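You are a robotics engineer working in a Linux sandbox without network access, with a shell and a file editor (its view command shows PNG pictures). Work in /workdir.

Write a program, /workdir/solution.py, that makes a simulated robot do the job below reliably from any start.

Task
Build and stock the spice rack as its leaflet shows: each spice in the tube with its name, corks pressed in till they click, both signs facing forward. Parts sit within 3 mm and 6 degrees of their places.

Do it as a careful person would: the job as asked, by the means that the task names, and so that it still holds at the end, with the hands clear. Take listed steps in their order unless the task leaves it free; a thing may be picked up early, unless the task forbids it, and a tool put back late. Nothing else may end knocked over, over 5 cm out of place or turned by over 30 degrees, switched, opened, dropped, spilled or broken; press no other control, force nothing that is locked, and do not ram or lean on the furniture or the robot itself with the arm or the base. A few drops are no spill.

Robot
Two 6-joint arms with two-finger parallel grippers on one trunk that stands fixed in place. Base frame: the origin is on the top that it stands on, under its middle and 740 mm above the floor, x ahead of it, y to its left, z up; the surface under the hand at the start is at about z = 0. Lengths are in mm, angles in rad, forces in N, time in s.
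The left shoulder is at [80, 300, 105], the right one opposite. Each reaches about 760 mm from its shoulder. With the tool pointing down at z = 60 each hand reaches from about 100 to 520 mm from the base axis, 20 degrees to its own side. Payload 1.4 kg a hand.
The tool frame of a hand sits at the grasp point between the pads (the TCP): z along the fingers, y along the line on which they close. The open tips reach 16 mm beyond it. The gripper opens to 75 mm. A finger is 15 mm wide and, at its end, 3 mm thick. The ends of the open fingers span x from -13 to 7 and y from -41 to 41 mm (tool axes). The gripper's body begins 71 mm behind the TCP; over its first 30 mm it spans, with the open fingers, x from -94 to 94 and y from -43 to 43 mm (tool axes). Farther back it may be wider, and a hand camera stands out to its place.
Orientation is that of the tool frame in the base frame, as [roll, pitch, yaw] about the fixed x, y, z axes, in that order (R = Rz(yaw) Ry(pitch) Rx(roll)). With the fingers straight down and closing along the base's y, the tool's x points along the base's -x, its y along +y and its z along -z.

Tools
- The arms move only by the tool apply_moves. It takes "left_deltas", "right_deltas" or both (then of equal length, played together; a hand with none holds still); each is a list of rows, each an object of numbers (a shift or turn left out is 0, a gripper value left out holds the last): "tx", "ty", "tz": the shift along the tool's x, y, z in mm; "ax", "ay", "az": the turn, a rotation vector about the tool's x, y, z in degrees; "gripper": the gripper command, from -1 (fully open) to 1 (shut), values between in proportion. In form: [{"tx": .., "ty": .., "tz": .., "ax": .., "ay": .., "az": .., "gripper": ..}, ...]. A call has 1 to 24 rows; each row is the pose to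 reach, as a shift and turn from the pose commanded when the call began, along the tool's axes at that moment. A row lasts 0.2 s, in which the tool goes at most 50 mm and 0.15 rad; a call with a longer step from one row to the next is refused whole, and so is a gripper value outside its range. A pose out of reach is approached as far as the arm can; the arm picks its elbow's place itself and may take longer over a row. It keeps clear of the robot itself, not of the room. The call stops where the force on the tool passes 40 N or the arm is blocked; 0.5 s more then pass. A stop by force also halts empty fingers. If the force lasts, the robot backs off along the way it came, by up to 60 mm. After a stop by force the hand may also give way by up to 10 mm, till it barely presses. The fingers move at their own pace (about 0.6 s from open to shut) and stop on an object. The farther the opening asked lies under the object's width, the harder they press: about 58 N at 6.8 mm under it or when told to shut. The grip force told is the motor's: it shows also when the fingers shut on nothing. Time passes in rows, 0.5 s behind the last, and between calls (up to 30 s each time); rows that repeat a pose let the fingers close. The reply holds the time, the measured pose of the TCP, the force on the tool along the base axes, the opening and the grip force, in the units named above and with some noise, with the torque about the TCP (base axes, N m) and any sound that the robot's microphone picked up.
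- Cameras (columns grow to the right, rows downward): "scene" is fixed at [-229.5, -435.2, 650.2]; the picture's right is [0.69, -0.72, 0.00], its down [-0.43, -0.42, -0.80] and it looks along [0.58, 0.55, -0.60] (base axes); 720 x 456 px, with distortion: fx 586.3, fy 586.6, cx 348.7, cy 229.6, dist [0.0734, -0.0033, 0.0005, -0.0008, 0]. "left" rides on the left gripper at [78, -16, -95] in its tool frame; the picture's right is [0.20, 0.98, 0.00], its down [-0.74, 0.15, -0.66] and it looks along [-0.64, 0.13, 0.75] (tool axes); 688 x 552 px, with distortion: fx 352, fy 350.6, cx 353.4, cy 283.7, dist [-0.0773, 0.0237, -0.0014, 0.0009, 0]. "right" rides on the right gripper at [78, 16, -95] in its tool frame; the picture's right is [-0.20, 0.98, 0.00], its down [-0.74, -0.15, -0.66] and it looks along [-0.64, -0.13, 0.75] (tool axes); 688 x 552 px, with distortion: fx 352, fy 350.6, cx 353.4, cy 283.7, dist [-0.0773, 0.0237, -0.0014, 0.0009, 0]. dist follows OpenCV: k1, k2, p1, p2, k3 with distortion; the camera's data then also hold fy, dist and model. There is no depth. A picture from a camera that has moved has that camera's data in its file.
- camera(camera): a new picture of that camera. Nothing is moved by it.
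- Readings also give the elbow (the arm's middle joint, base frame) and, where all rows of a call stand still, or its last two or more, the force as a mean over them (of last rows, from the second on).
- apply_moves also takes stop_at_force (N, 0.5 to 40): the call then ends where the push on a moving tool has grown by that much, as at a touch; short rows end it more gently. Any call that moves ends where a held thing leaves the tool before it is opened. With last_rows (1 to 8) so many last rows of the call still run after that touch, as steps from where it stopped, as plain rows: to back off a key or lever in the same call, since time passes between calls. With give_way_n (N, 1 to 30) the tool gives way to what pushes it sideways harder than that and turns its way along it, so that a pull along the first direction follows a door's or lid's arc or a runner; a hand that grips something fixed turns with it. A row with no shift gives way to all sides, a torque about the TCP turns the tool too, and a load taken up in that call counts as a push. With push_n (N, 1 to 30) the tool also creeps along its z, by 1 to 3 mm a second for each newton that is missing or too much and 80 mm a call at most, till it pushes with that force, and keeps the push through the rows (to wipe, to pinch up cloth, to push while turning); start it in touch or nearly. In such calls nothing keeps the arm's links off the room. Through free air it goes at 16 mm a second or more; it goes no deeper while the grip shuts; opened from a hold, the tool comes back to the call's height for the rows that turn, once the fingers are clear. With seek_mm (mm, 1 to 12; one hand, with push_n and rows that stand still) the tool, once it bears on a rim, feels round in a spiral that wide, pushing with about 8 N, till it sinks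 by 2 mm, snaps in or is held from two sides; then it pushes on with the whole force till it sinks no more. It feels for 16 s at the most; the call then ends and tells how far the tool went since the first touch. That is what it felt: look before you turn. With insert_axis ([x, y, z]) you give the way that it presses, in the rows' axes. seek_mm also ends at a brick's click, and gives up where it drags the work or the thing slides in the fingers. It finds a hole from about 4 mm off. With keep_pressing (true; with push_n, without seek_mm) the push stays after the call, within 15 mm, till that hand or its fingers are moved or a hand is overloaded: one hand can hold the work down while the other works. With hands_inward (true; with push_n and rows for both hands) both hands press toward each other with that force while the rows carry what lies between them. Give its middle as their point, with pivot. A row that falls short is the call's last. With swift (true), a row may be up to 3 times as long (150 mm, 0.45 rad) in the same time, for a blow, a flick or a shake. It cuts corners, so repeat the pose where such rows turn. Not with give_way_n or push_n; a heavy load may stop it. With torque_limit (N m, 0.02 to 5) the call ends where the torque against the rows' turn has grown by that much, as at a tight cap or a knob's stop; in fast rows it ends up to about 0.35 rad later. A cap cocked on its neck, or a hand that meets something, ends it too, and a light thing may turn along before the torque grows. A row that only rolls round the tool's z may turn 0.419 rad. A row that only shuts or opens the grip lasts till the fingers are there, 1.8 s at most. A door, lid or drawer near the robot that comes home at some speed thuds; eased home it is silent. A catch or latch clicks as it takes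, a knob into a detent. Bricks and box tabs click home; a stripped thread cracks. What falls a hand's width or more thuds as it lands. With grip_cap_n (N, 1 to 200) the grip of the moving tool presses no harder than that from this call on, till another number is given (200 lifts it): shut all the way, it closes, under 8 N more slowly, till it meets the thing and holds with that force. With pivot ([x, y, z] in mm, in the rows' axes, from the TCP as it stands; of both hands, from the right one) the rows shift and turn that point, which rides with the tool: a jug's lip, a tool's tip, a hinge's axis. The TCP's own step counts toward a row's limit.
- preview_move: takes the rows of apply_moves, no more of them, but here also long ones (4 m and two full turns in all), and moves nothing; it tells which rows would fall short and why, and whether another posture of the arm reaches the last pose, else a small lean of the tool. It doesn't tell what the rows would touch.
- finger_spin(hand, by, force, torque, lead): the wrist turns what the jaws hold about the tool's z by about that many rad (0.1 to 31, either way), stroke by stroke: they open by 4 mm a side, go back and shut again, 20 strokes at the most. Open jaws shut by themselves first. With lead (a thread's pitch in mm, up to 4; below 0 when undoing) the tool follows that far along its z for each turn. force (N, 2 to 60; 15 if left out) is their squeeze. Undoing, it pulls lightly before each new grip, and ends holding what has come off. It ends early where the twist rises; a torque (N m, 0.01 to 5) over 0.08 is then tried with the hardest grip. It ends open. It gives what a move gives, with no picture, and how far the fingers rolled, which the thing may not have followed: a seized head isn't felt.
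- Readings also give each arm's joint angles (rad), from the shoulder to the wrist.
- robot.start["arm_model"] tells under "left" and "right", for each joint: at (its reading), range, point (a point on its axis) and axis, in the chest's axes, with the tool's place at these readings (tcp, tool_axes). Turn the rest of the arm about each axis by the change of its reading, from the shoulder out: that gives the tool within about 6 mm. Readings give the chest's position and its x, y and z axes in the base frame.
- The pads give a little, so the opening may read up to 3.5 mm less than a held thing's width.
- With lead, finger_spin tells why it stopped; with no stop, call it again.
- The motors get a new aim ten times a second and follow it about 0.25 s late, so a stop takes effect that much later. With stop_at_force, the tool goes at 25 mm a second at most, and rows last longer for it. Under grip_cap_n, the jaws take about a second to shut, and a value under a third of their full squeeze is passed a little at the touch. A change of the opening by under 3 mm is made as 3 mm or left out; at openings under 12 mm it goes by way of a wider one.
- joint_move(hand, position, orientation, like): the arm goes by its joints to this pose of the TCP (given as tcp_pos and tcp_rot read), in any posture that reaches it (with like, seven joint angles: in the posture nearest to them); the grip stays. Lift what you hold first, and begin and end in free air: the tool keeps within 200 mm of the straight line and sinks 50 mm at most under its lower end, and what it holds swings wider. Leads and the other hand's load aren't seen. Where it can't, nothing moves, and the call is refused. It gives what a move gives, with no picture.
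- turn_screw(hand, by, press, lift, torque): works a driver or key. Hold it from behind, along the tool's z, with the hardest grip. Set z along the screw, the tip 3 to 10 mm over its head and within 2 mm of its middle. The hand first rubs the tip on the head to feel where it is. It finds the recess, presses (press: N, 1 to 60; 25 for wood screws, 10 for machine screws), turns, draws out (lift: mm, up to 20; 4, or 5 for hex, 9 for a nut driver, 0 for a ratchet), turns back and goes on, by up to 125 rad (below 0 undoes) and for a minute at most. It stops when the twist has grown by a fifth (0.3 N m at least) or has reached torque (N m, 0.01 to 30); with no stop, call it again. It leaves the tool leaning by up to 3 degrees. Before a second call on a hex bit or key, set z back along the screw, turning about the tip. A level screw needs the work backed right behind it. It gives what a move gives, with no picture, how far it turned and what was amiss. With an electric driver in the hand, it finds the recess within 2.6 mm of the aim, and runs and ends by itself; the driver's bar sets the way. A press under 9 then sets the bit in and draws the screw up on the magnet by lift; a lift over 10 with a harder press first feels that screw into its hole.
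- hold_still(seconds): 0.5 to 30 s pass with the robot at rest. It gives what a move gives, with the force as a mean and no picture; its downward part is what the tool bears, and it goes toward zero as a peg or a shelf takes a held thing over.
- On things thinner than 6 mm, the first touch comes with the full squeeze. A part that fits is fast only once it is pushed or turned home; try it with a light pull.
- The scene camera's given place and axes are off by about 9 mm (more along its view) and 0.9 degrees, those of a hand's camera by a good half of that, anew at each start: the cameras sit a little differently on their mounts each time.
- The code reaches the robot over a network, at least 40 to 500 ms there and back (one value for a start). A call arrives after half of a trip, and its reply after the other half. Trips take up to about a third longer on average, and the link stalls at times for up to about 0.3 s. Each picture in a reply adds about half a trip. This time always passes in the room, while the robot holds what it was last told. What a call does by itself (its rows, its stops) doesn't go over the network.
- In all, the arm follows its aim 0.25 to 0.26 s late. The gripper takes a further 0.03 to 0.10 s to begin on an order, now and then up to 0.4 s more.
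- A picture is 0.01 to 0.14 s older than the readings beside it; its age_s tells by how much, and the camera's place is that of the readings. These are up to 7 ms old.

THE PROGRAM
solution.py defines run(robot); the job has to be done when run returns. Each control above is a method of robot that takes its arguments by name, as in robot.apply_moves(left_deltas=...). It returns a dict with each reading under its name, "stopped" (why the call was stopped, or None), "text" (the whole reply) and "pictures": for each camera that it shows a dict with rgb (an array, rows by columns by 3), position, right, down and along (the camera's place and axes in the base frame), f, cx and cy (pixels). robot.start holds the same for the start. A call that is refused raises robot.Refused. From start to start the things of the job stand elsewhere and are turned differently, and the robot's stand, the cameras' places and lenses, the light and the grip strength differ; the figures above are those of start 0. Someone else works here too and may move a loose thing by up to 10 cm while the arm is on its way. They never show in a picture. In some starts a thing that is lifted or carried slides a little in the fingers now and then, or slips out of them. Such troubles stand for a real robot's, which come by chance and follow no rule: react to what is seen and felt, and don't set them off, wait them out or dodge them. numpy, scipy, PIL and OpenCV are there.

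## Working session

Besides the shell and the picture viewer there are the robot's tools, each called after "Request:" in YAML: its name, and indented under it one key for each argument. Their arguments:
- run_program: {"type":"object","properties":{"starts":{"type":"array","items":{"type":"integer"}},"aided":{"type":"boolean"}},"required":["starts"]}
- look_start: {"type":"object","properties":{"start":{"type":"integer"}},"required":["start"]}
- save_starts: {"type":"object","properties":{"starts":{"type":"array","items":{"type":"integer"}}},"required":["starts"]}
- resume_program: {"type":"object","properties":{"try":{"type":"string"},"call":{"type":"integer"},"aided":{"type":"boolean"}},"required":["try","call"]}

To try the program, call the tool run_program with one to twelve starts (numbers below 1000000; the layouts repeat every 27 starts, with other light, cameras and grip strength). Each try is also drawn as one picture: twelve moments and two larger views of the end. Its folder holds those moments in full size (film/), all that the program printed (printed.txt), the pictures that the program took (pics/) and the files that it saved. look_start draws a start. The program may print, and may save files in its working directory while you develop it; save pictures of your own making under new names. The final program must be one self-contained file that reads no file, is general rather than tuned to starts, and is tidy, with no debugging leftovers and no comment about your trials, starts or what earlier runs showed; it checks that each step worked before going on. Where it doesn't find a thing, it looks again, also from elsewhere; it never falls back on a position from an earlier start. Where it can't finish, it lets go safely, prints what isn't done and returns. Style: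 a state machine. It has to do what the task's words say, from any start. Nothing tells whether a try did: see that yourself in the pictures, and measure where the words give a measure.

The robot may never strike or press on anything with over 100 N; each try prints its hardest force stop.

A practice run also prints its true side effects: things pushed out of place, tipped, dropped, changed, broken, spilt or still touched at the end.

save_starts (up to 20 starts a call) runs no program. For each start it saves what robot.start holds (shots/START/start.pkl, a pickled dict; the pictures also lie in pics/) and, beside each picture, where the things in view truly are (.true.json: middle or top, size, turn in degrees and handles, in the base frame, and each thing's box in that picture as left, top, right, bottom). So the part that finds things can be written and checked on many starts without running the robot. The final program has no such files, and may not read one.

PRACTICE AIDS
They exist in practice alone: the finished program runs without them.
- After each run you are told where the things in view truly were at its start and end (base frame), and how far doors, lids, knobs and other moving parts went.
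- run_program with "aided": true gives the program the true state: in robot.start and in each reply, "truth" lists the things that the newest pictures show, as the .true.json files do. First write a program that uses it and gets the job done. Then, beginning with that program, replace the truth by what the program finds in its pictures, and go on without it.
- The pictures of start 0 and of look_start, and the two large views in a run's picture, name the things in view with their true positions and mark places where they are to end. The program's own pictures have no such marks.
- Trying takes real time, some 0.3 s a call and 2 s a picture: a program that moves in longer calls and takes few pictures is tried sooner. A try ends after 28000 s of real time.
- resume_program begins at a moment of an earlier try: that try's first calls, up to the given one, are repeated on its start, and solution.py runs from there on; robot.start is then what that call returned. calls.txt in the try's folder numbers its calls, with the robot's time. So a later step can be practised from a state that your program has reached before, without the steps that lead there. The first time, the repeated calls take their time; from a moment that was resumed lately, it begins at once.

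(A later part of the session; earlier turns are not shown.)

View /workdir/view/a.png

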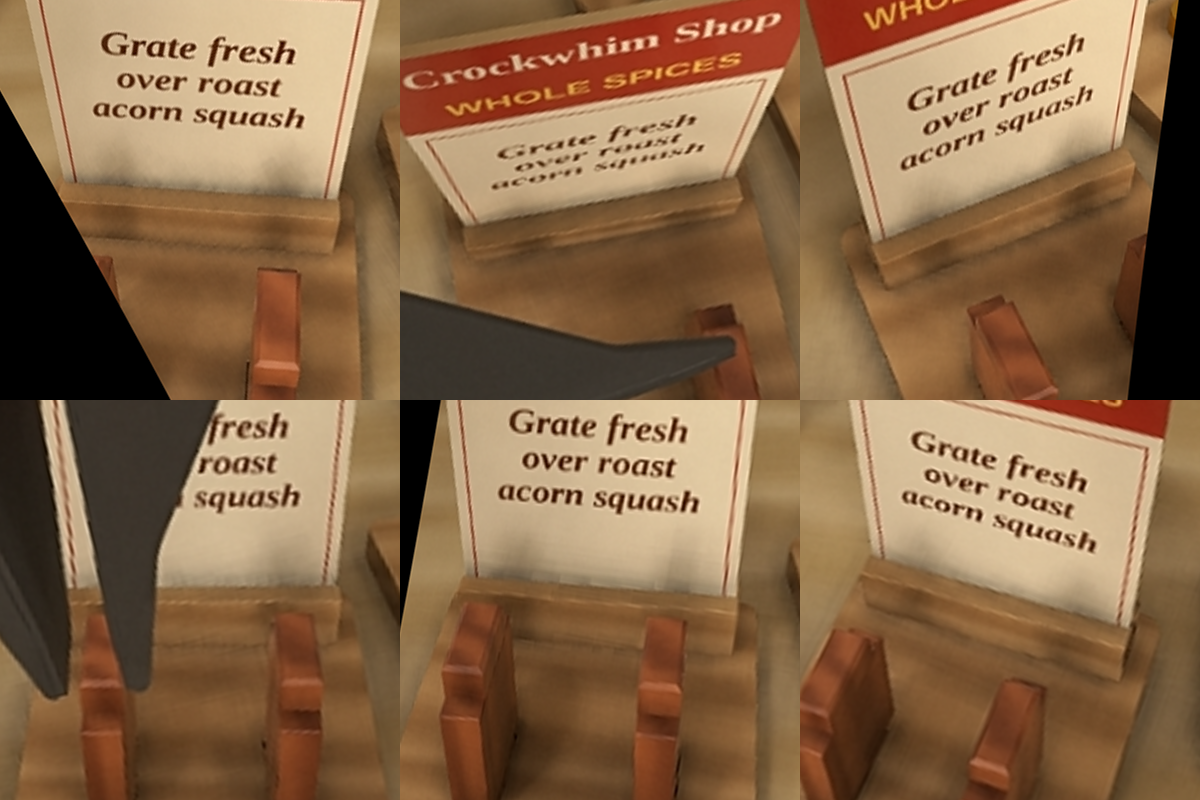

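```bash
cd /workdir; wc -l lib/*.py tools/*.py src/*.py; cat tools/build.sh
```

```text
   219 lib/10_geometry.py
    53 lib/20_hand.py
   143 lib/30_shapes.py
   200 lib/40_vision.py
   192 lib/50_calibrate.py
   139 lib/60_parts.py
   170 lib/65_find.py
   146 lib/70_arm.py
   100 lib/75_bench.py
   260 lib/80_plan.py
    35 tools/align.py
    14 tools/calcheck.py
    12 tools/clut.py
    32 tools/design.py
    15 tools/det1.py
    14 tools/det2.py
   167 tools/dev.py
    29 tools/dims.py
    13 tools/find1.py
    10 tools/find2.py
    61 tools/fing.py
    29 tools/fitk.py
    35 tools/free.py
    16 tools/hdr.py
    16 tools/kin0.py
    12 tools/lg.py
  1622 tools/lib_all.py
    10 tools/mkexp.py
    13 tools/mont.py
    17 tools/plans.py
    15 tools/selfc.py
    72 tools/sfm.py
    12 tools/sheet.py
    23 tools/stiff.py
    15 tools/tints.py
    77 src/e1.py
    21 src/e2.py
    76 src/e3.py
    14 src/head.py
    82 src/kin.py
    21 src/p1.py
    28 src/p2.py
    26 src/p3.py
    37 src/p4.py
    26 src/probe_head.py
    15 src/s1.py
  4354 total
#!/bin/bash
cd /workdir; cat lib/*.py > tools/lib_all.py; [ "$1" = sol ] && cp tools/lib_all.py solution.py; true
```

```bash
cd /workdir; cat lib/10_geometry.py lib/20_hand.py
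```

```text
"""Builds and stocks the spice rack, following the steps of its leaflet.

The arms first calibrate themselves from their own pictures. The parts are then found by colour and
by fitting their edges, and a state machine takes each of them through planning, picking, carrying,
fitting and checking. Lengths are in mm and angles in rad; a pose is a 4 x 4 matrix.
"""

import contextlib
import copy
import functools
import heapq
import itertools
import math
from dataclasses import dataclass, replace
from enum import Enum, auto

import cv2
import numpy as np
from scipy import ndimage
from scipy.spatial import ConvexHull, cKDTree
from scipy.spatial.transform import Rotation

# ---------------------------------------------------------------------------------------------
# Geometry
# ---------------------------------------------------------------------------------------------

DEG = math.pi / 180
X, Y, Z = np.eye(3)
ORIGIN = np.zeros(3)


def rot_x(a):
    c, s = math.cos(a), math.sin(a)
    return np.array([[1, 0, 0], [0, c, -s], [0, s, c]])


def rot_y(a):
    c, s = math.cos(a), math.sin(a)
    return np.array([[c, 0, s], [0, 1, 0], [-s, 0, c]])


def rot_z(a):
    c, s = math.cos(a), math.sin(a)
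    return np.array([[c, -s, 0], [s, c, 0], [0, 0, 1]])


def turn(vector):
    return cv2.Rodrigues(np.array(vector, float))[0]


def turn_vector(R):
    return Rotation.from_matrix(R).as_rotvec()


def pose(R=None, p=None):
    T = np.eye(4)
    if R is not None:
        T[:3, :3] = R
    if p is not None:
        T[:3, 3] = p
    return T


def inv(T):
    return pose(T[:3, :3].T, -T[:3, :3].T @ T[:3, 3])


def apply(T, points):
    return np.asarray(points) @ T[:3, :3].T + T[:3, 3]


def shifted(T, by):
    return pose(T[:3, :3], T[:3, 3] + by)


def twist(v):
    """The pose of six numbers: a shift and a rotation vector."""
    return pose(turn(v[3:6]), v[:3])


def untwist(T):
    return np.r_[T[:3, 3], turn_vector(T[:3, :3])]


def slid(T, v):
    """A pose moved in its own x and y, and turned about its z."""
    return T @ pose(rot_z(v[2]), (v[0], v[1], 0))


def between(A, B, share):
    R = A[:3, :3] @ turn(share * turn_vector(A[:3, :3].T @ B[:3, :3]))
    return pose(R, A[:3, 3] + share * (B[:3, 3] - A[:3, 3]))


def norm(v):
    return np.linalg.norm(v, axis=-1)


def unit(v):
    v = np.asarray(v, float)
    return v / np.maximum(norm(v), 1e-9)[..., None]


def angle_between(u, v):
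    return math.acos(np.clip(unit(u) @ unit(v), -1, 1))


def cross_matrix(v):
    return np.cross(np.eye(3), v[..., None, :])


def grid(*axes):
    return np.stack(np.meshgrid(*axes, indexing="ij"), -1).reshape(-1, len(axes)).astype(float)


# ---------------------------------------------------------------------------------------------
# Kinematics
# ---------------------------------------------------------------------------------------------

SIDE = {"left": 1.0, "right": -1.0}
JOINT_LOW = np.array([-2.58, -1.535, 0.035, -1.535, -1.535, -2.059])
JOINT_HIGH = np.array([2.58, 2.059, 3.054, 1.535, 1.535, 2.059])
JOINT_AXIS = (2, 1, 1, 1, 0, 2)
UPPER_ARM = 264.0
FOREARM = np.array([-60.0, 0.0, 245.0])
WRIST = 74.0
TOOL = np.array([44.0, 0.0, 166.3])
LINK_MASSES = ((1, 1.47, (0, 0, 132)), (2, 0.98, (-55, 0, 121)), (3, 0.47, (0, 0, 55)),
               (4, 0.40, (20, 0, 5)), (5, 0.75, (5, 0, 85)))
FLEX = np.array([0, 0.035, 0.06, 0.2, 0.7, 0]) * DEG
STIFFNESS = np.array([80, 80, 80, 10, 10, 10]) * 1000.0


def shoulder(hand):
    return np.array([60.0, 300.0 * SIDE[hand], 105.0])


def links(hand, q):
    """The frames of the six links, and last that of the tool."""
    steps = (pose(rot_z(q[0]), shoulder(hand)), pose(rot_y(q[1]), 20 * X), pose(rot_y(q[2]), UPPER_ARM * Z),
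             pose(rot_y(q[3]), FOREARM), pose(rot_x(q[4]), WRIST * Z), pose(rot_z(q[5])), pose(None, TOOL))
    return list(itertools.accumulate(steps, np.matmul))


def inverse(hand, T):
    """The elbow-up joint angles for a tool pose, or None if it is too far off."""
    w = T[:3, 3] - T[:3, :3] @ TOOL - shoulder(hand)
    swing = math.atan2(w[1], w[0])
    M = rot_z(-swing) @ T[:3, :3]
    pitch = math.atan2(M[0, 2], M[2, 2]) % (2 * math.pi)
    out = math.hypot(w[0], w[1]) - 20 - WRIST * math.sin(pitch)
    up = w[2] - WRIST * math.cos(pitch)
    fore = math.hypot(FOREARM[0], FOREARM[2])
    c = (out * out + up * up - UPPER_ARM ** 2 - fore ** 2) / (2 * UPPER_ARM * fore)
    if abs(c) > 1:
        return None
    bend = math.acos(c)
    lift = math.atan2(out, up) - math.atan2(fore * math.sin(bend), UPPER_ARM + fore * c)
    elbow = bend + math.atan2(-FOREARM[0], FOREARM[2])
    return np.array([swing, lift, elbow, pitch - lift - elbow, -math.asin(max(-1.0, min(1.0, M[1, 2]))),
                     math.atan2(M[1, 0], M[1, 1])])


def joint_room(q):
    return float(min((q - JOINT_LOW).min(), (JOINT_HIGH - q).min()))


def jacobian(hand, q, point):
    """How a point that rides on the tool moves with each joint, in mm a rad."""
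    frames = links(hand, q)
    p = apply(frames[-1], point)
    return np.array([np.cross(frame[:3, axis], p - frame[:3, 3]) for frame, axis in zip(frames, JOINT_AXIS)]).T


def sag(hand, q):
    """How far each joint bends under the weight of the arm."""
    frames = links(hand, q)
    torque = np.zeros(6)
    for link, mass, centre in LINK_MASSES:
        p = apply(frames[link], centre)
        for j in range(link + 1):
            lever, axis = p - frames[j][:3, 3], frames[j][:3, JOINT_AXIS[j]]
            torque[j] += 9.81e-3 * mass * (lever[0] * axis[1] - lever[1] * axis[0])
    return FLEX * torque


def polar_pose(hand, swing, out, height, tilt, roll=0, side=0):
    """A tool pose around an arm's own axis; the angles are in degrees."""
    R = rot_z(swing * DEG) @ rot_y(math.pi - tilt * DEG) @ rot_x(side * DEG) @ rot_z(roll * DEG)
    return pose(R, shoulder(hand) * [1, 1, 0] + rot_z(swing * DEG) @ [out, 0, height])


class Calibration:
    """What turns an arm's readings into the true poses of its tool and its camera."""

    def __init__(self, hand, told_mount):
        self.hand = hand
        self.told_mount = told_mount
        self.mount = told_mount
        self.offsets = np.zeros(6)
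        self.shift = np.zeros(3)

    def set_errors(self, offsets, miss_at_home):
        """The readings are nearly right about the tool's place in the middle of the arm's range."""
        home = polar_pose(self.hand, 0, 340, 120, 0)
        self.offsets, self.shift = offsets, np.zeros(3)
        self.shift = home[:3, 3] + miss_at_home - self.tool(inverse(self.hand, home))[:3, 3]

    def tool(self, q):
        return shifted(links(self.hand, q + self.offsets + sag(self.hand, q))[-1], self.shift)

    def camera(self, q):
        return self.tool(q) @ self.mount

    def angles(self, T):
        """The joint readings at which the tool truly has this pose, or None."""
        q = inverse(self.hand, shifted(T, -self.shift))
        return None if q is None else q - self.offsets - sag(self.hand, q - self.offsets)


# ---------------------------------------------------------------------------------------------
# The shape of a hand, in tool axes
# ---------------------------------------------------------------------------------------------

OPEN = 75.0


def prism(near, far, step=9.0):
    """Points all over a piece that runs between two rectangles, each given as (z, x0, x1, y0, y1)."""
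    near, far = np.array(near, float), np.array(far, float)
    rings = []
    for z, x0, x1, y0, y1 in np.linspace(near, far, math.ceil(abs(far[0] - near[0]) / step) + 1):
        p = grid(*(np.linspace(a, b, math.ceil((b - a) / step) + 1) for a, b in ((x0, x1), (y0, y1))), [z])
        rings.append(p[np.isin(p[:, 0], (x0, x1)) | np.isin(p[:, 1], (y0, y1)) | (z == near[0])])
    return np.vstack(rings)


FINGER_PIECES = (prism((16, -8, 5.5, 0, 3), (-12, -31, 5.5, 0, 7.7), 7),
                 prism((-12, -31, 5.5, 0, 7.7), (-38, -55, 5.5, 0, 18.6), 13),
                 prism((-38, -55, 5.5, 0, 18.6), (-72, -94, 5.5, 0, 30), 18))
PALM_PIECES = (prism((-68, -94, 6, -48, 48), (-104, -94, 6, -48, 48), 18),
               prism((-104, -75, -13, -31, 31), (-170, -75, -13, -31, 31), 22))
CAMERA_PIECES = (prism((-78, 62, 100, -38, 8), (-125, 62, 112, -38, 8), 18),
                 prism((-105, 0, 62, -25, 5), (-130, 0, 62, -25, 5), 22))
PALM_SECTION = grid(np.linspace(-94, 100, 40), [0], [-67])
FINGER_LINES = {"tip": ((5.06, 3.0, 14.8), (5.27, 6.9, -7.9)), "flank": ((5.32, 9.0, -15.3), (5.39, 22.5, -47.7)),
                "back": ((-13.2, -0.2, 7.5), (-50.5, 2.3, -33.4)), "end": ((3.9, 0.9, 16.0), (4.3, 2.1, 16.0))}


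def finger_points(points, gap, side):
    return (np.asarray(points) + [0, gap / 2, 0]) * [1, side, 1]


def fingers(gap):
    return [finger_points(piece, gap, side) for piece in FINGER_PIECES for side in (-1, 1)]


@functools.cache
def hand_cloud(hand, gap):
    return np.vstack(fingers(gap) + list(PALM_PIECES) + [piece * [1, SIDE[hand], 1] for piece in CAMERA_PIECES])


def finger_outline(hand, gap):
    """Samples of those edges of the fingers that their own camera sees against the background."""
    samples = []
    for side in (-1, 1):
        for name, (a, b) in FINGER_LINES.items():
            if name == "back" and gap < (60 if side * SIDE[hand] < 0 else 30):
                continue
            samples.append(line(finger_points(a, gap, side), finger_points(b, gap, side), 2.0))
    return np.vstack(samples)
```

```bash
cd /workdir; cat lib/30_shapes.py lib/40_vision.py
```

```text
# ---------------------------------------------------------------------------------------------
# Shapes. An edge sample is a row of a point and a direction.
# ---------------------------------------------------------------------------------------------


def line(a, b, step=4.0):
    a, b = np.array(a, float), np.array(b, float)
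    n = max(1, round(norm(b - a) / step))
    return np.c_[a + ((np.arange(n) + 0.5) / n)[:, None] * (b - a), np.tile(unit(b - a), (n, 1))]


def circle(x, y, z, radius, step=3.0):
    a = np.linspace(0, 2 * math.pi, round(2 * math.pi * radius / step), endpoint=False)
    return np.c_[x + radius * np.cos(a), y + radius * np.sin(a), 0 * a + z, -np.sin(a), np.cos(a), 0 * a]


def rectangle(x, y, z, length, width, corner=0.0, step=4.0):
    p = np.array([[1, 1, 0], [-1, 1, 0], [-1, -1, 0], [1, -1, 0]]) * [length / 2, width / 2, 0] + [x, y, z]
    sides = zip(p, np.roll(p, -1, 0))
    return np.vstack([line(a + corner * unit(b - a), b - corner * unit(b - a), step) for a, b in sides])


def posts(length, width, z0, z1, step=4.0):
    return np.vstack([line((x, y, z0), (x, y, z1), step) for x, y in grid([-1, 1], [-1, 1]) * [length / 2, width / 2]])


@dataclass
class Solid:
    """A box, or an upright cylinder, in the frame of its part."""
    centre: np.ndarray
    half: np.ndarray
    round: bool

    def blocks(self, eye, points, margin):
        """Which of the points it hides from the eye."""
        o, d, half = eye - self.centre, points - eye + 1e-9, self.half + margin
        a, b = (-half - o) / d, (half - o) / d
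        enter, leave = np.minimum(a, b).max(-1), np.maximum(a, b).min(-1)
        if self.round:
            dd, od = (d[..., :2] ** 2).sum(-1), d[..., :2] @ o[:2]
            root = np.sqrt(np.maximum(od * od - dd * (o[:2] @ o[:2] - half[0] ** 2), 0))
            enter, leave = np.maximum(enter, (-od - root) / dd), np.minimum(leave, (-od + root) / dd)
        return (enter < leave) & (enter < 1) & (leave > 0)

    def distance(self, points):
        d = np.abs(points - self.centre) - self.half
        if self.round:
            d = np.stack([norm((points - self.centre)[..., :2]) - self.half[0], d[..., 2]], -1)
        return norm(np.maximum(d, 0)) + np.minimum(d.max(-1), 0)

    def surface(self, step=12.0):
        """Points all over its surface."""
        axes = [np.linspace(-1, 1, math.ceil(2 * h / step) + 1) for h in self.half]
        p = grid(*axes)
        p = p[np.abs(p).max(1) == 1]
        if self.round:
            p[:, :2] = unit(p[:, :2]) * np.abs(p[:, :2]).max(1, keepdims=True)
        return self.centre + p * self.half


def box(length, width, z0, z1, x=0.0, y=0.0):
    return Solid(np.array([x, y, (z0 + z1) / 2]), np.array([length, width, z1 - z0]) / 2, False)


def cylinder(diameter, z0, z1):
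    return Solid(np.array([0, 0, (z0 + z1) / 2]), np.array([diameter, diameter, z1 - z0]) / 2, True)


class Shape:
    """The form of a thing, whose origin is in the middle of its underside.

    Its skin is where its colour is read, and its screens are those of its solids that can't be seen through.
    """

    def __init__(self, solids, edges=(), skin=None, screens=None):
        self.solids = solids
        self.screens = screens or solids
        self.edges = np.vstack([np.zeros((0, 6)), *edges])
        self.cloud = np.vstack([s.surface() for s in solids])
        self.skin = self.cloud if skin is None else np.vstack(skin)[:, :3]
        self.height = self.cloud[:, 2].max()
        self.middle = (self.cloud.min(0) + self.cloud.max(0)) / 2
        self.radius = norm(self.cloud - self.middle).max()
        self.round = solids[0].round

    def blocks(self, eye, points, margin):
        return np.any([s.blocks(eye, points, margin) for s in self.solids], 0)

    def hides(self, eye, points):
        return np.any([s.blocks(eye, points, 0.3) for s in self.screens], 0)

    def distance(self, points):
        return np.min([s.distance(points) for s in self.solids], 0)

    def outline(self, eye):
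        """The edge samples that can be seen from the eye."""
        rows = [self.edges]
        for s in self.solids[:1] if self.round else ():
            turn_away = math.acos(min(1.0, s.half[0] / max(norm(eye[:2]), 1e-6)))
            for a in math.atan2(eye[1], eye[0]) + np.array([-turn_away, turn_away]):
                p = s.centre + s.half[0] * np.array([math.cos(a), math.sin(a), 0])
                rows.append(line(p - s.half[2] * Z, p + s.half[2] * Z, 3.0))
        rows = np.vstack(rows)
        return rows[~self.blocks(eye, rows[:, :3], -0.25)]


MORTISE_X = 90.0
SOCKET_X = (-52.0, 0.0, 52.0)
SLOT_Y = 35.0
BAND = (36.5, 58.3)

BASE = Shape([box(216, 92, 0, 22)],
             [rectangle(0, 0, 22, 216, 92, 6, 6), rectangle(0, 0, 0, 216, 92, 6, 10)]
             + [rectangle(x, 0, 22, 13, 31, 1, 3) for x in (-MORTISE_X, MORTISE_X)]
             + [circle(x, 0, 22, 14.5) for x in SOCKET_X]
             + [line((-half, y + side, 22), (half, y + side, 22), 6)
                for half, y in ((49, SLOT_Y), (29, -SLOT_Y)) for side in (-1.8, 1.8)])
RAIL = Shape([box(216, 48, 0, 12)],
             [rectangle(0, 0, 12, 216, 48, 6, 6), rectangle(0, 0, 0, 216, 48, 6, 10)]
             + [rectangle(x, 0, 12, 13, 31, 1, 3) for x in (-MORTISE_X, MORTISE_X)]
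             + [circle(x, 0, 12, 15) for x in SOCKET_X])
UPRIGHT = Shape([box(12, 46, 11, 59), box(11.6, 30, 0, 70)],
                [posts(12, 46, 12, 58, 3), posts(12, 30, 60, 69, 3), posts(12, 30, 2, 10, 3), rectangle(0, 0, 70, 11, 29, 1, 2.5),
                 rectangle(0, 0, 1, 11, 29, 1, 2.5), rectangle(0, 0, 11, 12, 46, 0, 3)]
                + [line((-6, y, 59), (6, y, 59), 2.5) for y in (-23, 23)]
                + [line((x, 16 * s, 59), (x, 23 * s, 59), 2.5) for x in (-6, 6) for s in (-1, 1)])
TUBE = Shape([cylinder(28, 1.5, 105), cylinder(24, 0, 1.5)],
             [circle(0, 0, z, 14.1, 1.5) for z in BAND] + [circle(0, 0, z, 14) for z in (1.5, 105)],
             [circle(0, 0, z, 14.1) for z in (39.5, 41.5, 53.5, 55.5)], [cylinder(28, *BAND)])
CORK = Shape([cylinder(30, 12, 24), cylinder(19.6, 0, 12), cylinder(27.5, 24, 25)],
             [circle(0, 0, 25, 14.1, 1.5), circle(0, 0, 12, 15, 2), circle(0, 0, 0, 9.8, 2)],
             [circle(0, 0, z, 15) for z in (16, 20)] + [circle(0, 0, 25, 8)])
BARK, STALK = (Shape([cylinder(12, 0, length)], [circle(0, 0, z, 6, 2) for z in (0, length)],
                     [circle(0, 0, z, 6) for z in range(20, 70, 6)]) for length in (80, 84))
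HEADER = Shape([box(100, 3, 0, 170)], [posts(100, 3, 0, 170, 6)] + [rectangle(0, 0, z, 100, 3) for z in (0, 170)])
PRICE = Shape([box(60, 3, 0, 36)], [posts(60, 3, 0, 36, 2.5)] + [rectangle(0, 0, z, 60, 3, 0, 3) for z in (0, 36)])
CARD_STAND = Shape([box(120, 180, 0, 18), box(106, 16, 18, 40, y=69)],
                   [rectangle(0, 0, 18, 120, 180, 9, 5), rectangle(0, 0, 0, 120, 180, 9, 8)])
FILLING_STAND = Shape([box(112, 250, 0, 18)],
                      [rectangle(0, 0, 18, 112, 250, 9, 6), rectangle(0, 0, 0, 112, 250, 9, 10)]
                      + [circle(-30, y, 18, 14.5) for y in (-90, 0, 90)])


# ---------------------------------------------------------------------------------------------
# Pictures and edge fitting
# ---------------------------------------------------------------------------------------------

ORIENTATIONS = 8


def told_pose(data):
    u, _, v = np.linalg.svd(np.c_[data["right"], data["down"], data["along"]])
    return pose(u @ v, data["position"])


def sample(image, uv):
    uv = np.asarray(uv, np.float32)
    flat = uv.reshape(-1, 2)
    padded = np.resize(np.r_[flat, np.zeros((1, 2), np.float32)], (len(flat) // 512 + 1, 512, 2))
    out = cv2.remap(image, padded, None, cv2.INTER_LINEAR, borderMode=cv2.BORDER_REPLICATE)
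    return out.reshape((-1,) + image.shape[2:])[:len(flat)].reshape(uv.shape[:-1] + image.shape[2:])


def edge_maps(image, contrast):
    """For each orientation, how clear an edge runs through each pixel, from 0 to 1."""
    gx, gy = (cv2.Sobel(image, -1, *d, scale=1 / 8) for d in ((1, 0), (0, 1)))
    xx, xy, yy = (cv2.transform(a * b, np.ones((1, 3))) for a, b in ((gx, gx), (gx, gy), (gy, gy)))
    level = contrast * (cv2.transform(image, np.full((1, 3), 1 / 3)) + 30)
    angles = np.arange(ORIENTATIONS) * math.pi / ORIENTATIONS
    across = [np.sqrt(np.abs(float(s * s) * xx - float(2 * s * c) * xy + float(c * c) * yy))
              for s, c in zip(np.sin(angles), np.cos(angles))]
    e = np.stack([np.maximum(across[k] - 1.5 * across[k - ORIENTATIONS // 2], 0) / level for k in range(ORIENTATIONS)]) ** 2
    return e / (1 + e)


class Picture:
    """A picture from a hand camera, with the joint angles and the opening that it was taken at."""

    def __init__(self, data, calibration, gap):
        self.rgb = np.ascontiguousarray(data["rgb"], np.uint8)
        self.focal = np.array([data["f"], data.get("fy", data["f"])], float)
        self.centre = np.array([data["cx"], data["cy"]], float)
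        self.dist = np.array(data.get("dist", np.zeros(5)), float)
        self.calibration = calibration
        self.hand = calibration.hand
        self.gap = gap
        self.q = inverse(self.hand, told_pose(data) @ inv(calibration.told_mount))
        self.T = calibration.camera(self.q)
        self.smooth = cv2.GaussianBlur(self.rgb.astype(np.float32), (0, 0), 0.8)
        self.clear = None
        self.strength = {}

    def pixels(self, c):
        """The pixels of points given in the camera's frame."""
        n = np.clip(c[..., :2] / np.maximum(c[..., 2:], 1.0), -3, 3)
        x, y = n[..., 0], n[..., 1]
        k1, k2, p1, p2, k3 = self.dist
        r2 = x * x + y * y
        gain = 1 + r2 * (k1 + r2 * (k2 + r2 * k3))
        bent = np.stack([x * gain + 2 * p1 * x * y + p2 * (r2 + 2 * x * x),
                         y * gain + 2 * p2 * x * y + p1 * (r2 + 2 * y * y)], -1)
        return np.where(c[..., 2:] > 1.0, bent * self.focal + self.centre, -1e3)

    def project(self, points):
        return self.pixels((points - self.T[:3, 3]) @ self.T[:3, :3])

    def rays(self, uv):
        K = np.array([[self.focal[0], 0, self.centre[0]], [0, self.focal[1], self.centre[1]], [0, 0, 1]])
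        return cv2.undistortPoints(np.asarray(uv, float)[:, None], K, self.dist)[:, 0]

    def index(self, uv):
        h, w = self.rgb.shape[:2]
        return np.clip(uv[..., 1] + 0.5, 0, h - 1).astype(int), np.clip(uv[..., 0] + 0.5, 0, w - 1).astype(int)

    def clear_mask(self):
        """Where the picture isn't covered by the hand that took it."""
        if self.clear is None:
            covered = np.zeros(self.rgb.shape[:2], np.uint8)
            for piece in fingers(self.gap) + list(PALM_PIECES):
                uv = self.pixels(apply(inv(self.calibration.mount), piece))
                cv2.fillConvexPoly(covered, cv2.convexHull(np.rint(uv[uv[:, 0] != -1e3]).astype(np.int32)), 1)
            covered[[0, -1]] = covered[:, [0, -1]] = 1
            self.clear = cv2.dilate(covered, np.ones((9, 9), np.uint8)) == 0
        return self.clear

    def shows(self, uv):
        return self.clear_mask()[self.index(uv)]

    def edge_strength(self, slack):
        """For each orientation, how clear an edge runs within so many pixels, from 0 to 255."""
        if slack not in self.strength:
            disc = cv2.getStructuringElement(cv2.MORPH_ELLIPSE, (2 * slack + 1, 2 * slack + 1))
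            self.strength[slack] = np.stack([cv2.GaussianBlur(cv2.dilate((255 * e).astype(np.uint8), disc), (0, 0), 0.3 + slack / 2)
                                             for e in edge_maps(self.smooth, 0.03)])
        return self.strength[slack]

    def edge_score(self, c, along, slack):
        """How clear the edges are at samples that are given in the camera's frame."""
        uv = self.pixels(c)
        d = along[..., :2] * c[..., 2:] - c[..., :2] * along[..., 2:]
        k = np.rint(np.arctan2(d[..., 1], d[..., 0]) * ORIENTATIONS / math.pi).astype(int) % ORIENTATIONS
        return self.edge_strength(slack)[(k, *self.index(uv))] / 255.0, uv

    def nearest_edges(self, uv, normal, reach):
        """For each pixel: the offset along its normal of the best edge near it, and that edge's weight."""
        d = np.arange(-reach - 1.5, reach + 1.6, 0.5)
        sideways = np.array([-1.5, 0, 1.5])[:, None, None, None] * (normal[:, ::-1] * [1, -1])[:, None]
        profile = sample(self.smooth, uv[:, None] + d[:, None] * normal[:, None] + sideways).mean(0)
        slope = norm(profile[:, 4:] - profile[:, :-4]) / (0.04 * (profile[:, 2:-2].mean(2) + 30))
        left, mid, right = slope[:, :-2], slope[:, 1:-1], slope[:, 2:]
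        d = d[3:-3]
        merit = np.where((mid >= left) & (mid > right), mid / (mid + 4), 0) * np.exp(-(d / reach) ** 2)
        best = np.arange(len(uv)), merit.argmax(1)
        bend = np.minimum(left[best] - 2 * mid[best] + right[best], -1e-6)
        offset = d[best[1]] + np.clip(0.25 * (left[best] - right[best]) / bend, -0.25, 0.25)
        return offset, np.where(merit[best] > 0, mid[best] ** 2 / (mid[best] ** 2 + 1), 0)


@dataclass
class Fit:
    x: np.ndarray
    support: float
    count: int
    information: np.ndarray


def edge_terms(picture, edges, to_camera, x, reach):
    """The misses of edge samples in pixels, their weights and their slopes with respect to x."""
    T = to_camera(x)
    uv = picture.pixels(apply(T, edges[:, :3]))
    tangent = unit(picture.pixels(apply(T, edges[:, :3] + 0.1 * edges[:, 3:6])) - uv)
    normal = tangent[:, ::-1] * [1, -1]
    slopes = [((picture.pixels(apply(to_camera(x + 1e-4 * e), edges[:, :3])) - uv) * normal).sum(1) / 1e-4
              for e in np.eye(len(x))]
    return *picture.nearest_edges(uv, normal, reach), np.array(slopes).T


def fit_edges(views, x, reaches=(4, 3, 2, 2), mean=0.0):
    """Fits x, in units of its prior's spread, to views given as (picture, edges, x -> pose in the camera)."""
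    views = [view for view in views if len(view[1])]
    if not views:
        return Fit(x, 0.0, 0, np.eye(len(x)))
    for reach in reaches:
        miss, weight, J = map(np.concatenate, zip(*(edge_terms(*view, x, reach) for view in views)))
        step = np.zeros(len(x))
        for _ in range(6):
            w = 0.5 * weight / (1 + ((miss - J @ step) / (0.35 * reach)) ** 2) ** 2
            H = (J.T * w) @ J + np.eye(len(x))
            step = np.linalg.solve(H, J.T @ (w * miss) - (x - mean))
        x = x + step
    return Fit(x, float(np.mean(weight * np.exp(-((miss - J @ step) / 1.2) ** 2))), len(miss), H)


def search_edges(views, size, slacks, tries=600):
    """A random search for the x of fit_edges, which narrows round by round."""
    rng = np.random.default_rng(size)
    views = [view for view in views if len(view[1])]
    mean, cov, best = np.zeros(size), 1.5 * np.eye(size), np.zeros(size)
    for slack in slacks:
        xs = np.vstack([best, rng.multivariate_normal(mean, cov, tries)])
        score = -0.3 * (xs ** 2).sum(1)
        for picture, edges, to_camera in views:
            few = edges[::len(edges) // 120 + 1]
            Ts = np.array([to_camera(x) for x in xs])
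            R = Ts[:, :3, :3].transpose(0, 2, 1)
            score += picture.edge_score(few[:, :3] @ R + Ts[:, None, :3, 3], few[:, 3:6] @ R, slack)[0].sum(1)
        elite = xs[np.argsort(-score)[:tries // 25]]
        best, mean, cov = elite[0], elite.mean(0), 1.5 * np.cov(elite.T) + 0.03 * cov
    return best


def in_sight(picture, points, others):
    """Which points the picture shows, with neither the hand nor one of the other things in the way."""
    eye = picture.T[:3, 3]
    seen = picture.shows(picture.project(points))
    for other in others:
        if seen.any():
            into = inv(other.T)
            seen &= ~other.shape.hides(apply(into, eye), apply(into, points))
    return seen


def visible_edges(picture, shape, T, others):
    edges = shape.outline(apply(inv(T), picture.T[:3, 3]))
    return edges[in_sight(picture, apply(T, edges[:, :3]), others)]


def locate(pictures, shape, T, spread, others, slacks=(), frame=None):
    """Refines a pose, whose six spreads apply in its own frame or in the given one. Returns it with its fit."""
    frame = T if frame is None else frame
    rest = inv(frame) @ T

    def at(x):
        return frame @ twist(x * spread) @ rest

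    def views(x):
        return [(p, visible_edges(p, shape, at(x), others), lambda x, into=inv(p.T): into @ at(x)) for p in pictures]

    x = search_edges(views(np.zeros(6)), 6, slacks, 300) if slacks else np.zeros(6)
    fit = fit_edges(views(fit_edges(views(x), x, (5, 3)).x), x, (4, 3, 2, 2))
    return at(fit.x), fit
```

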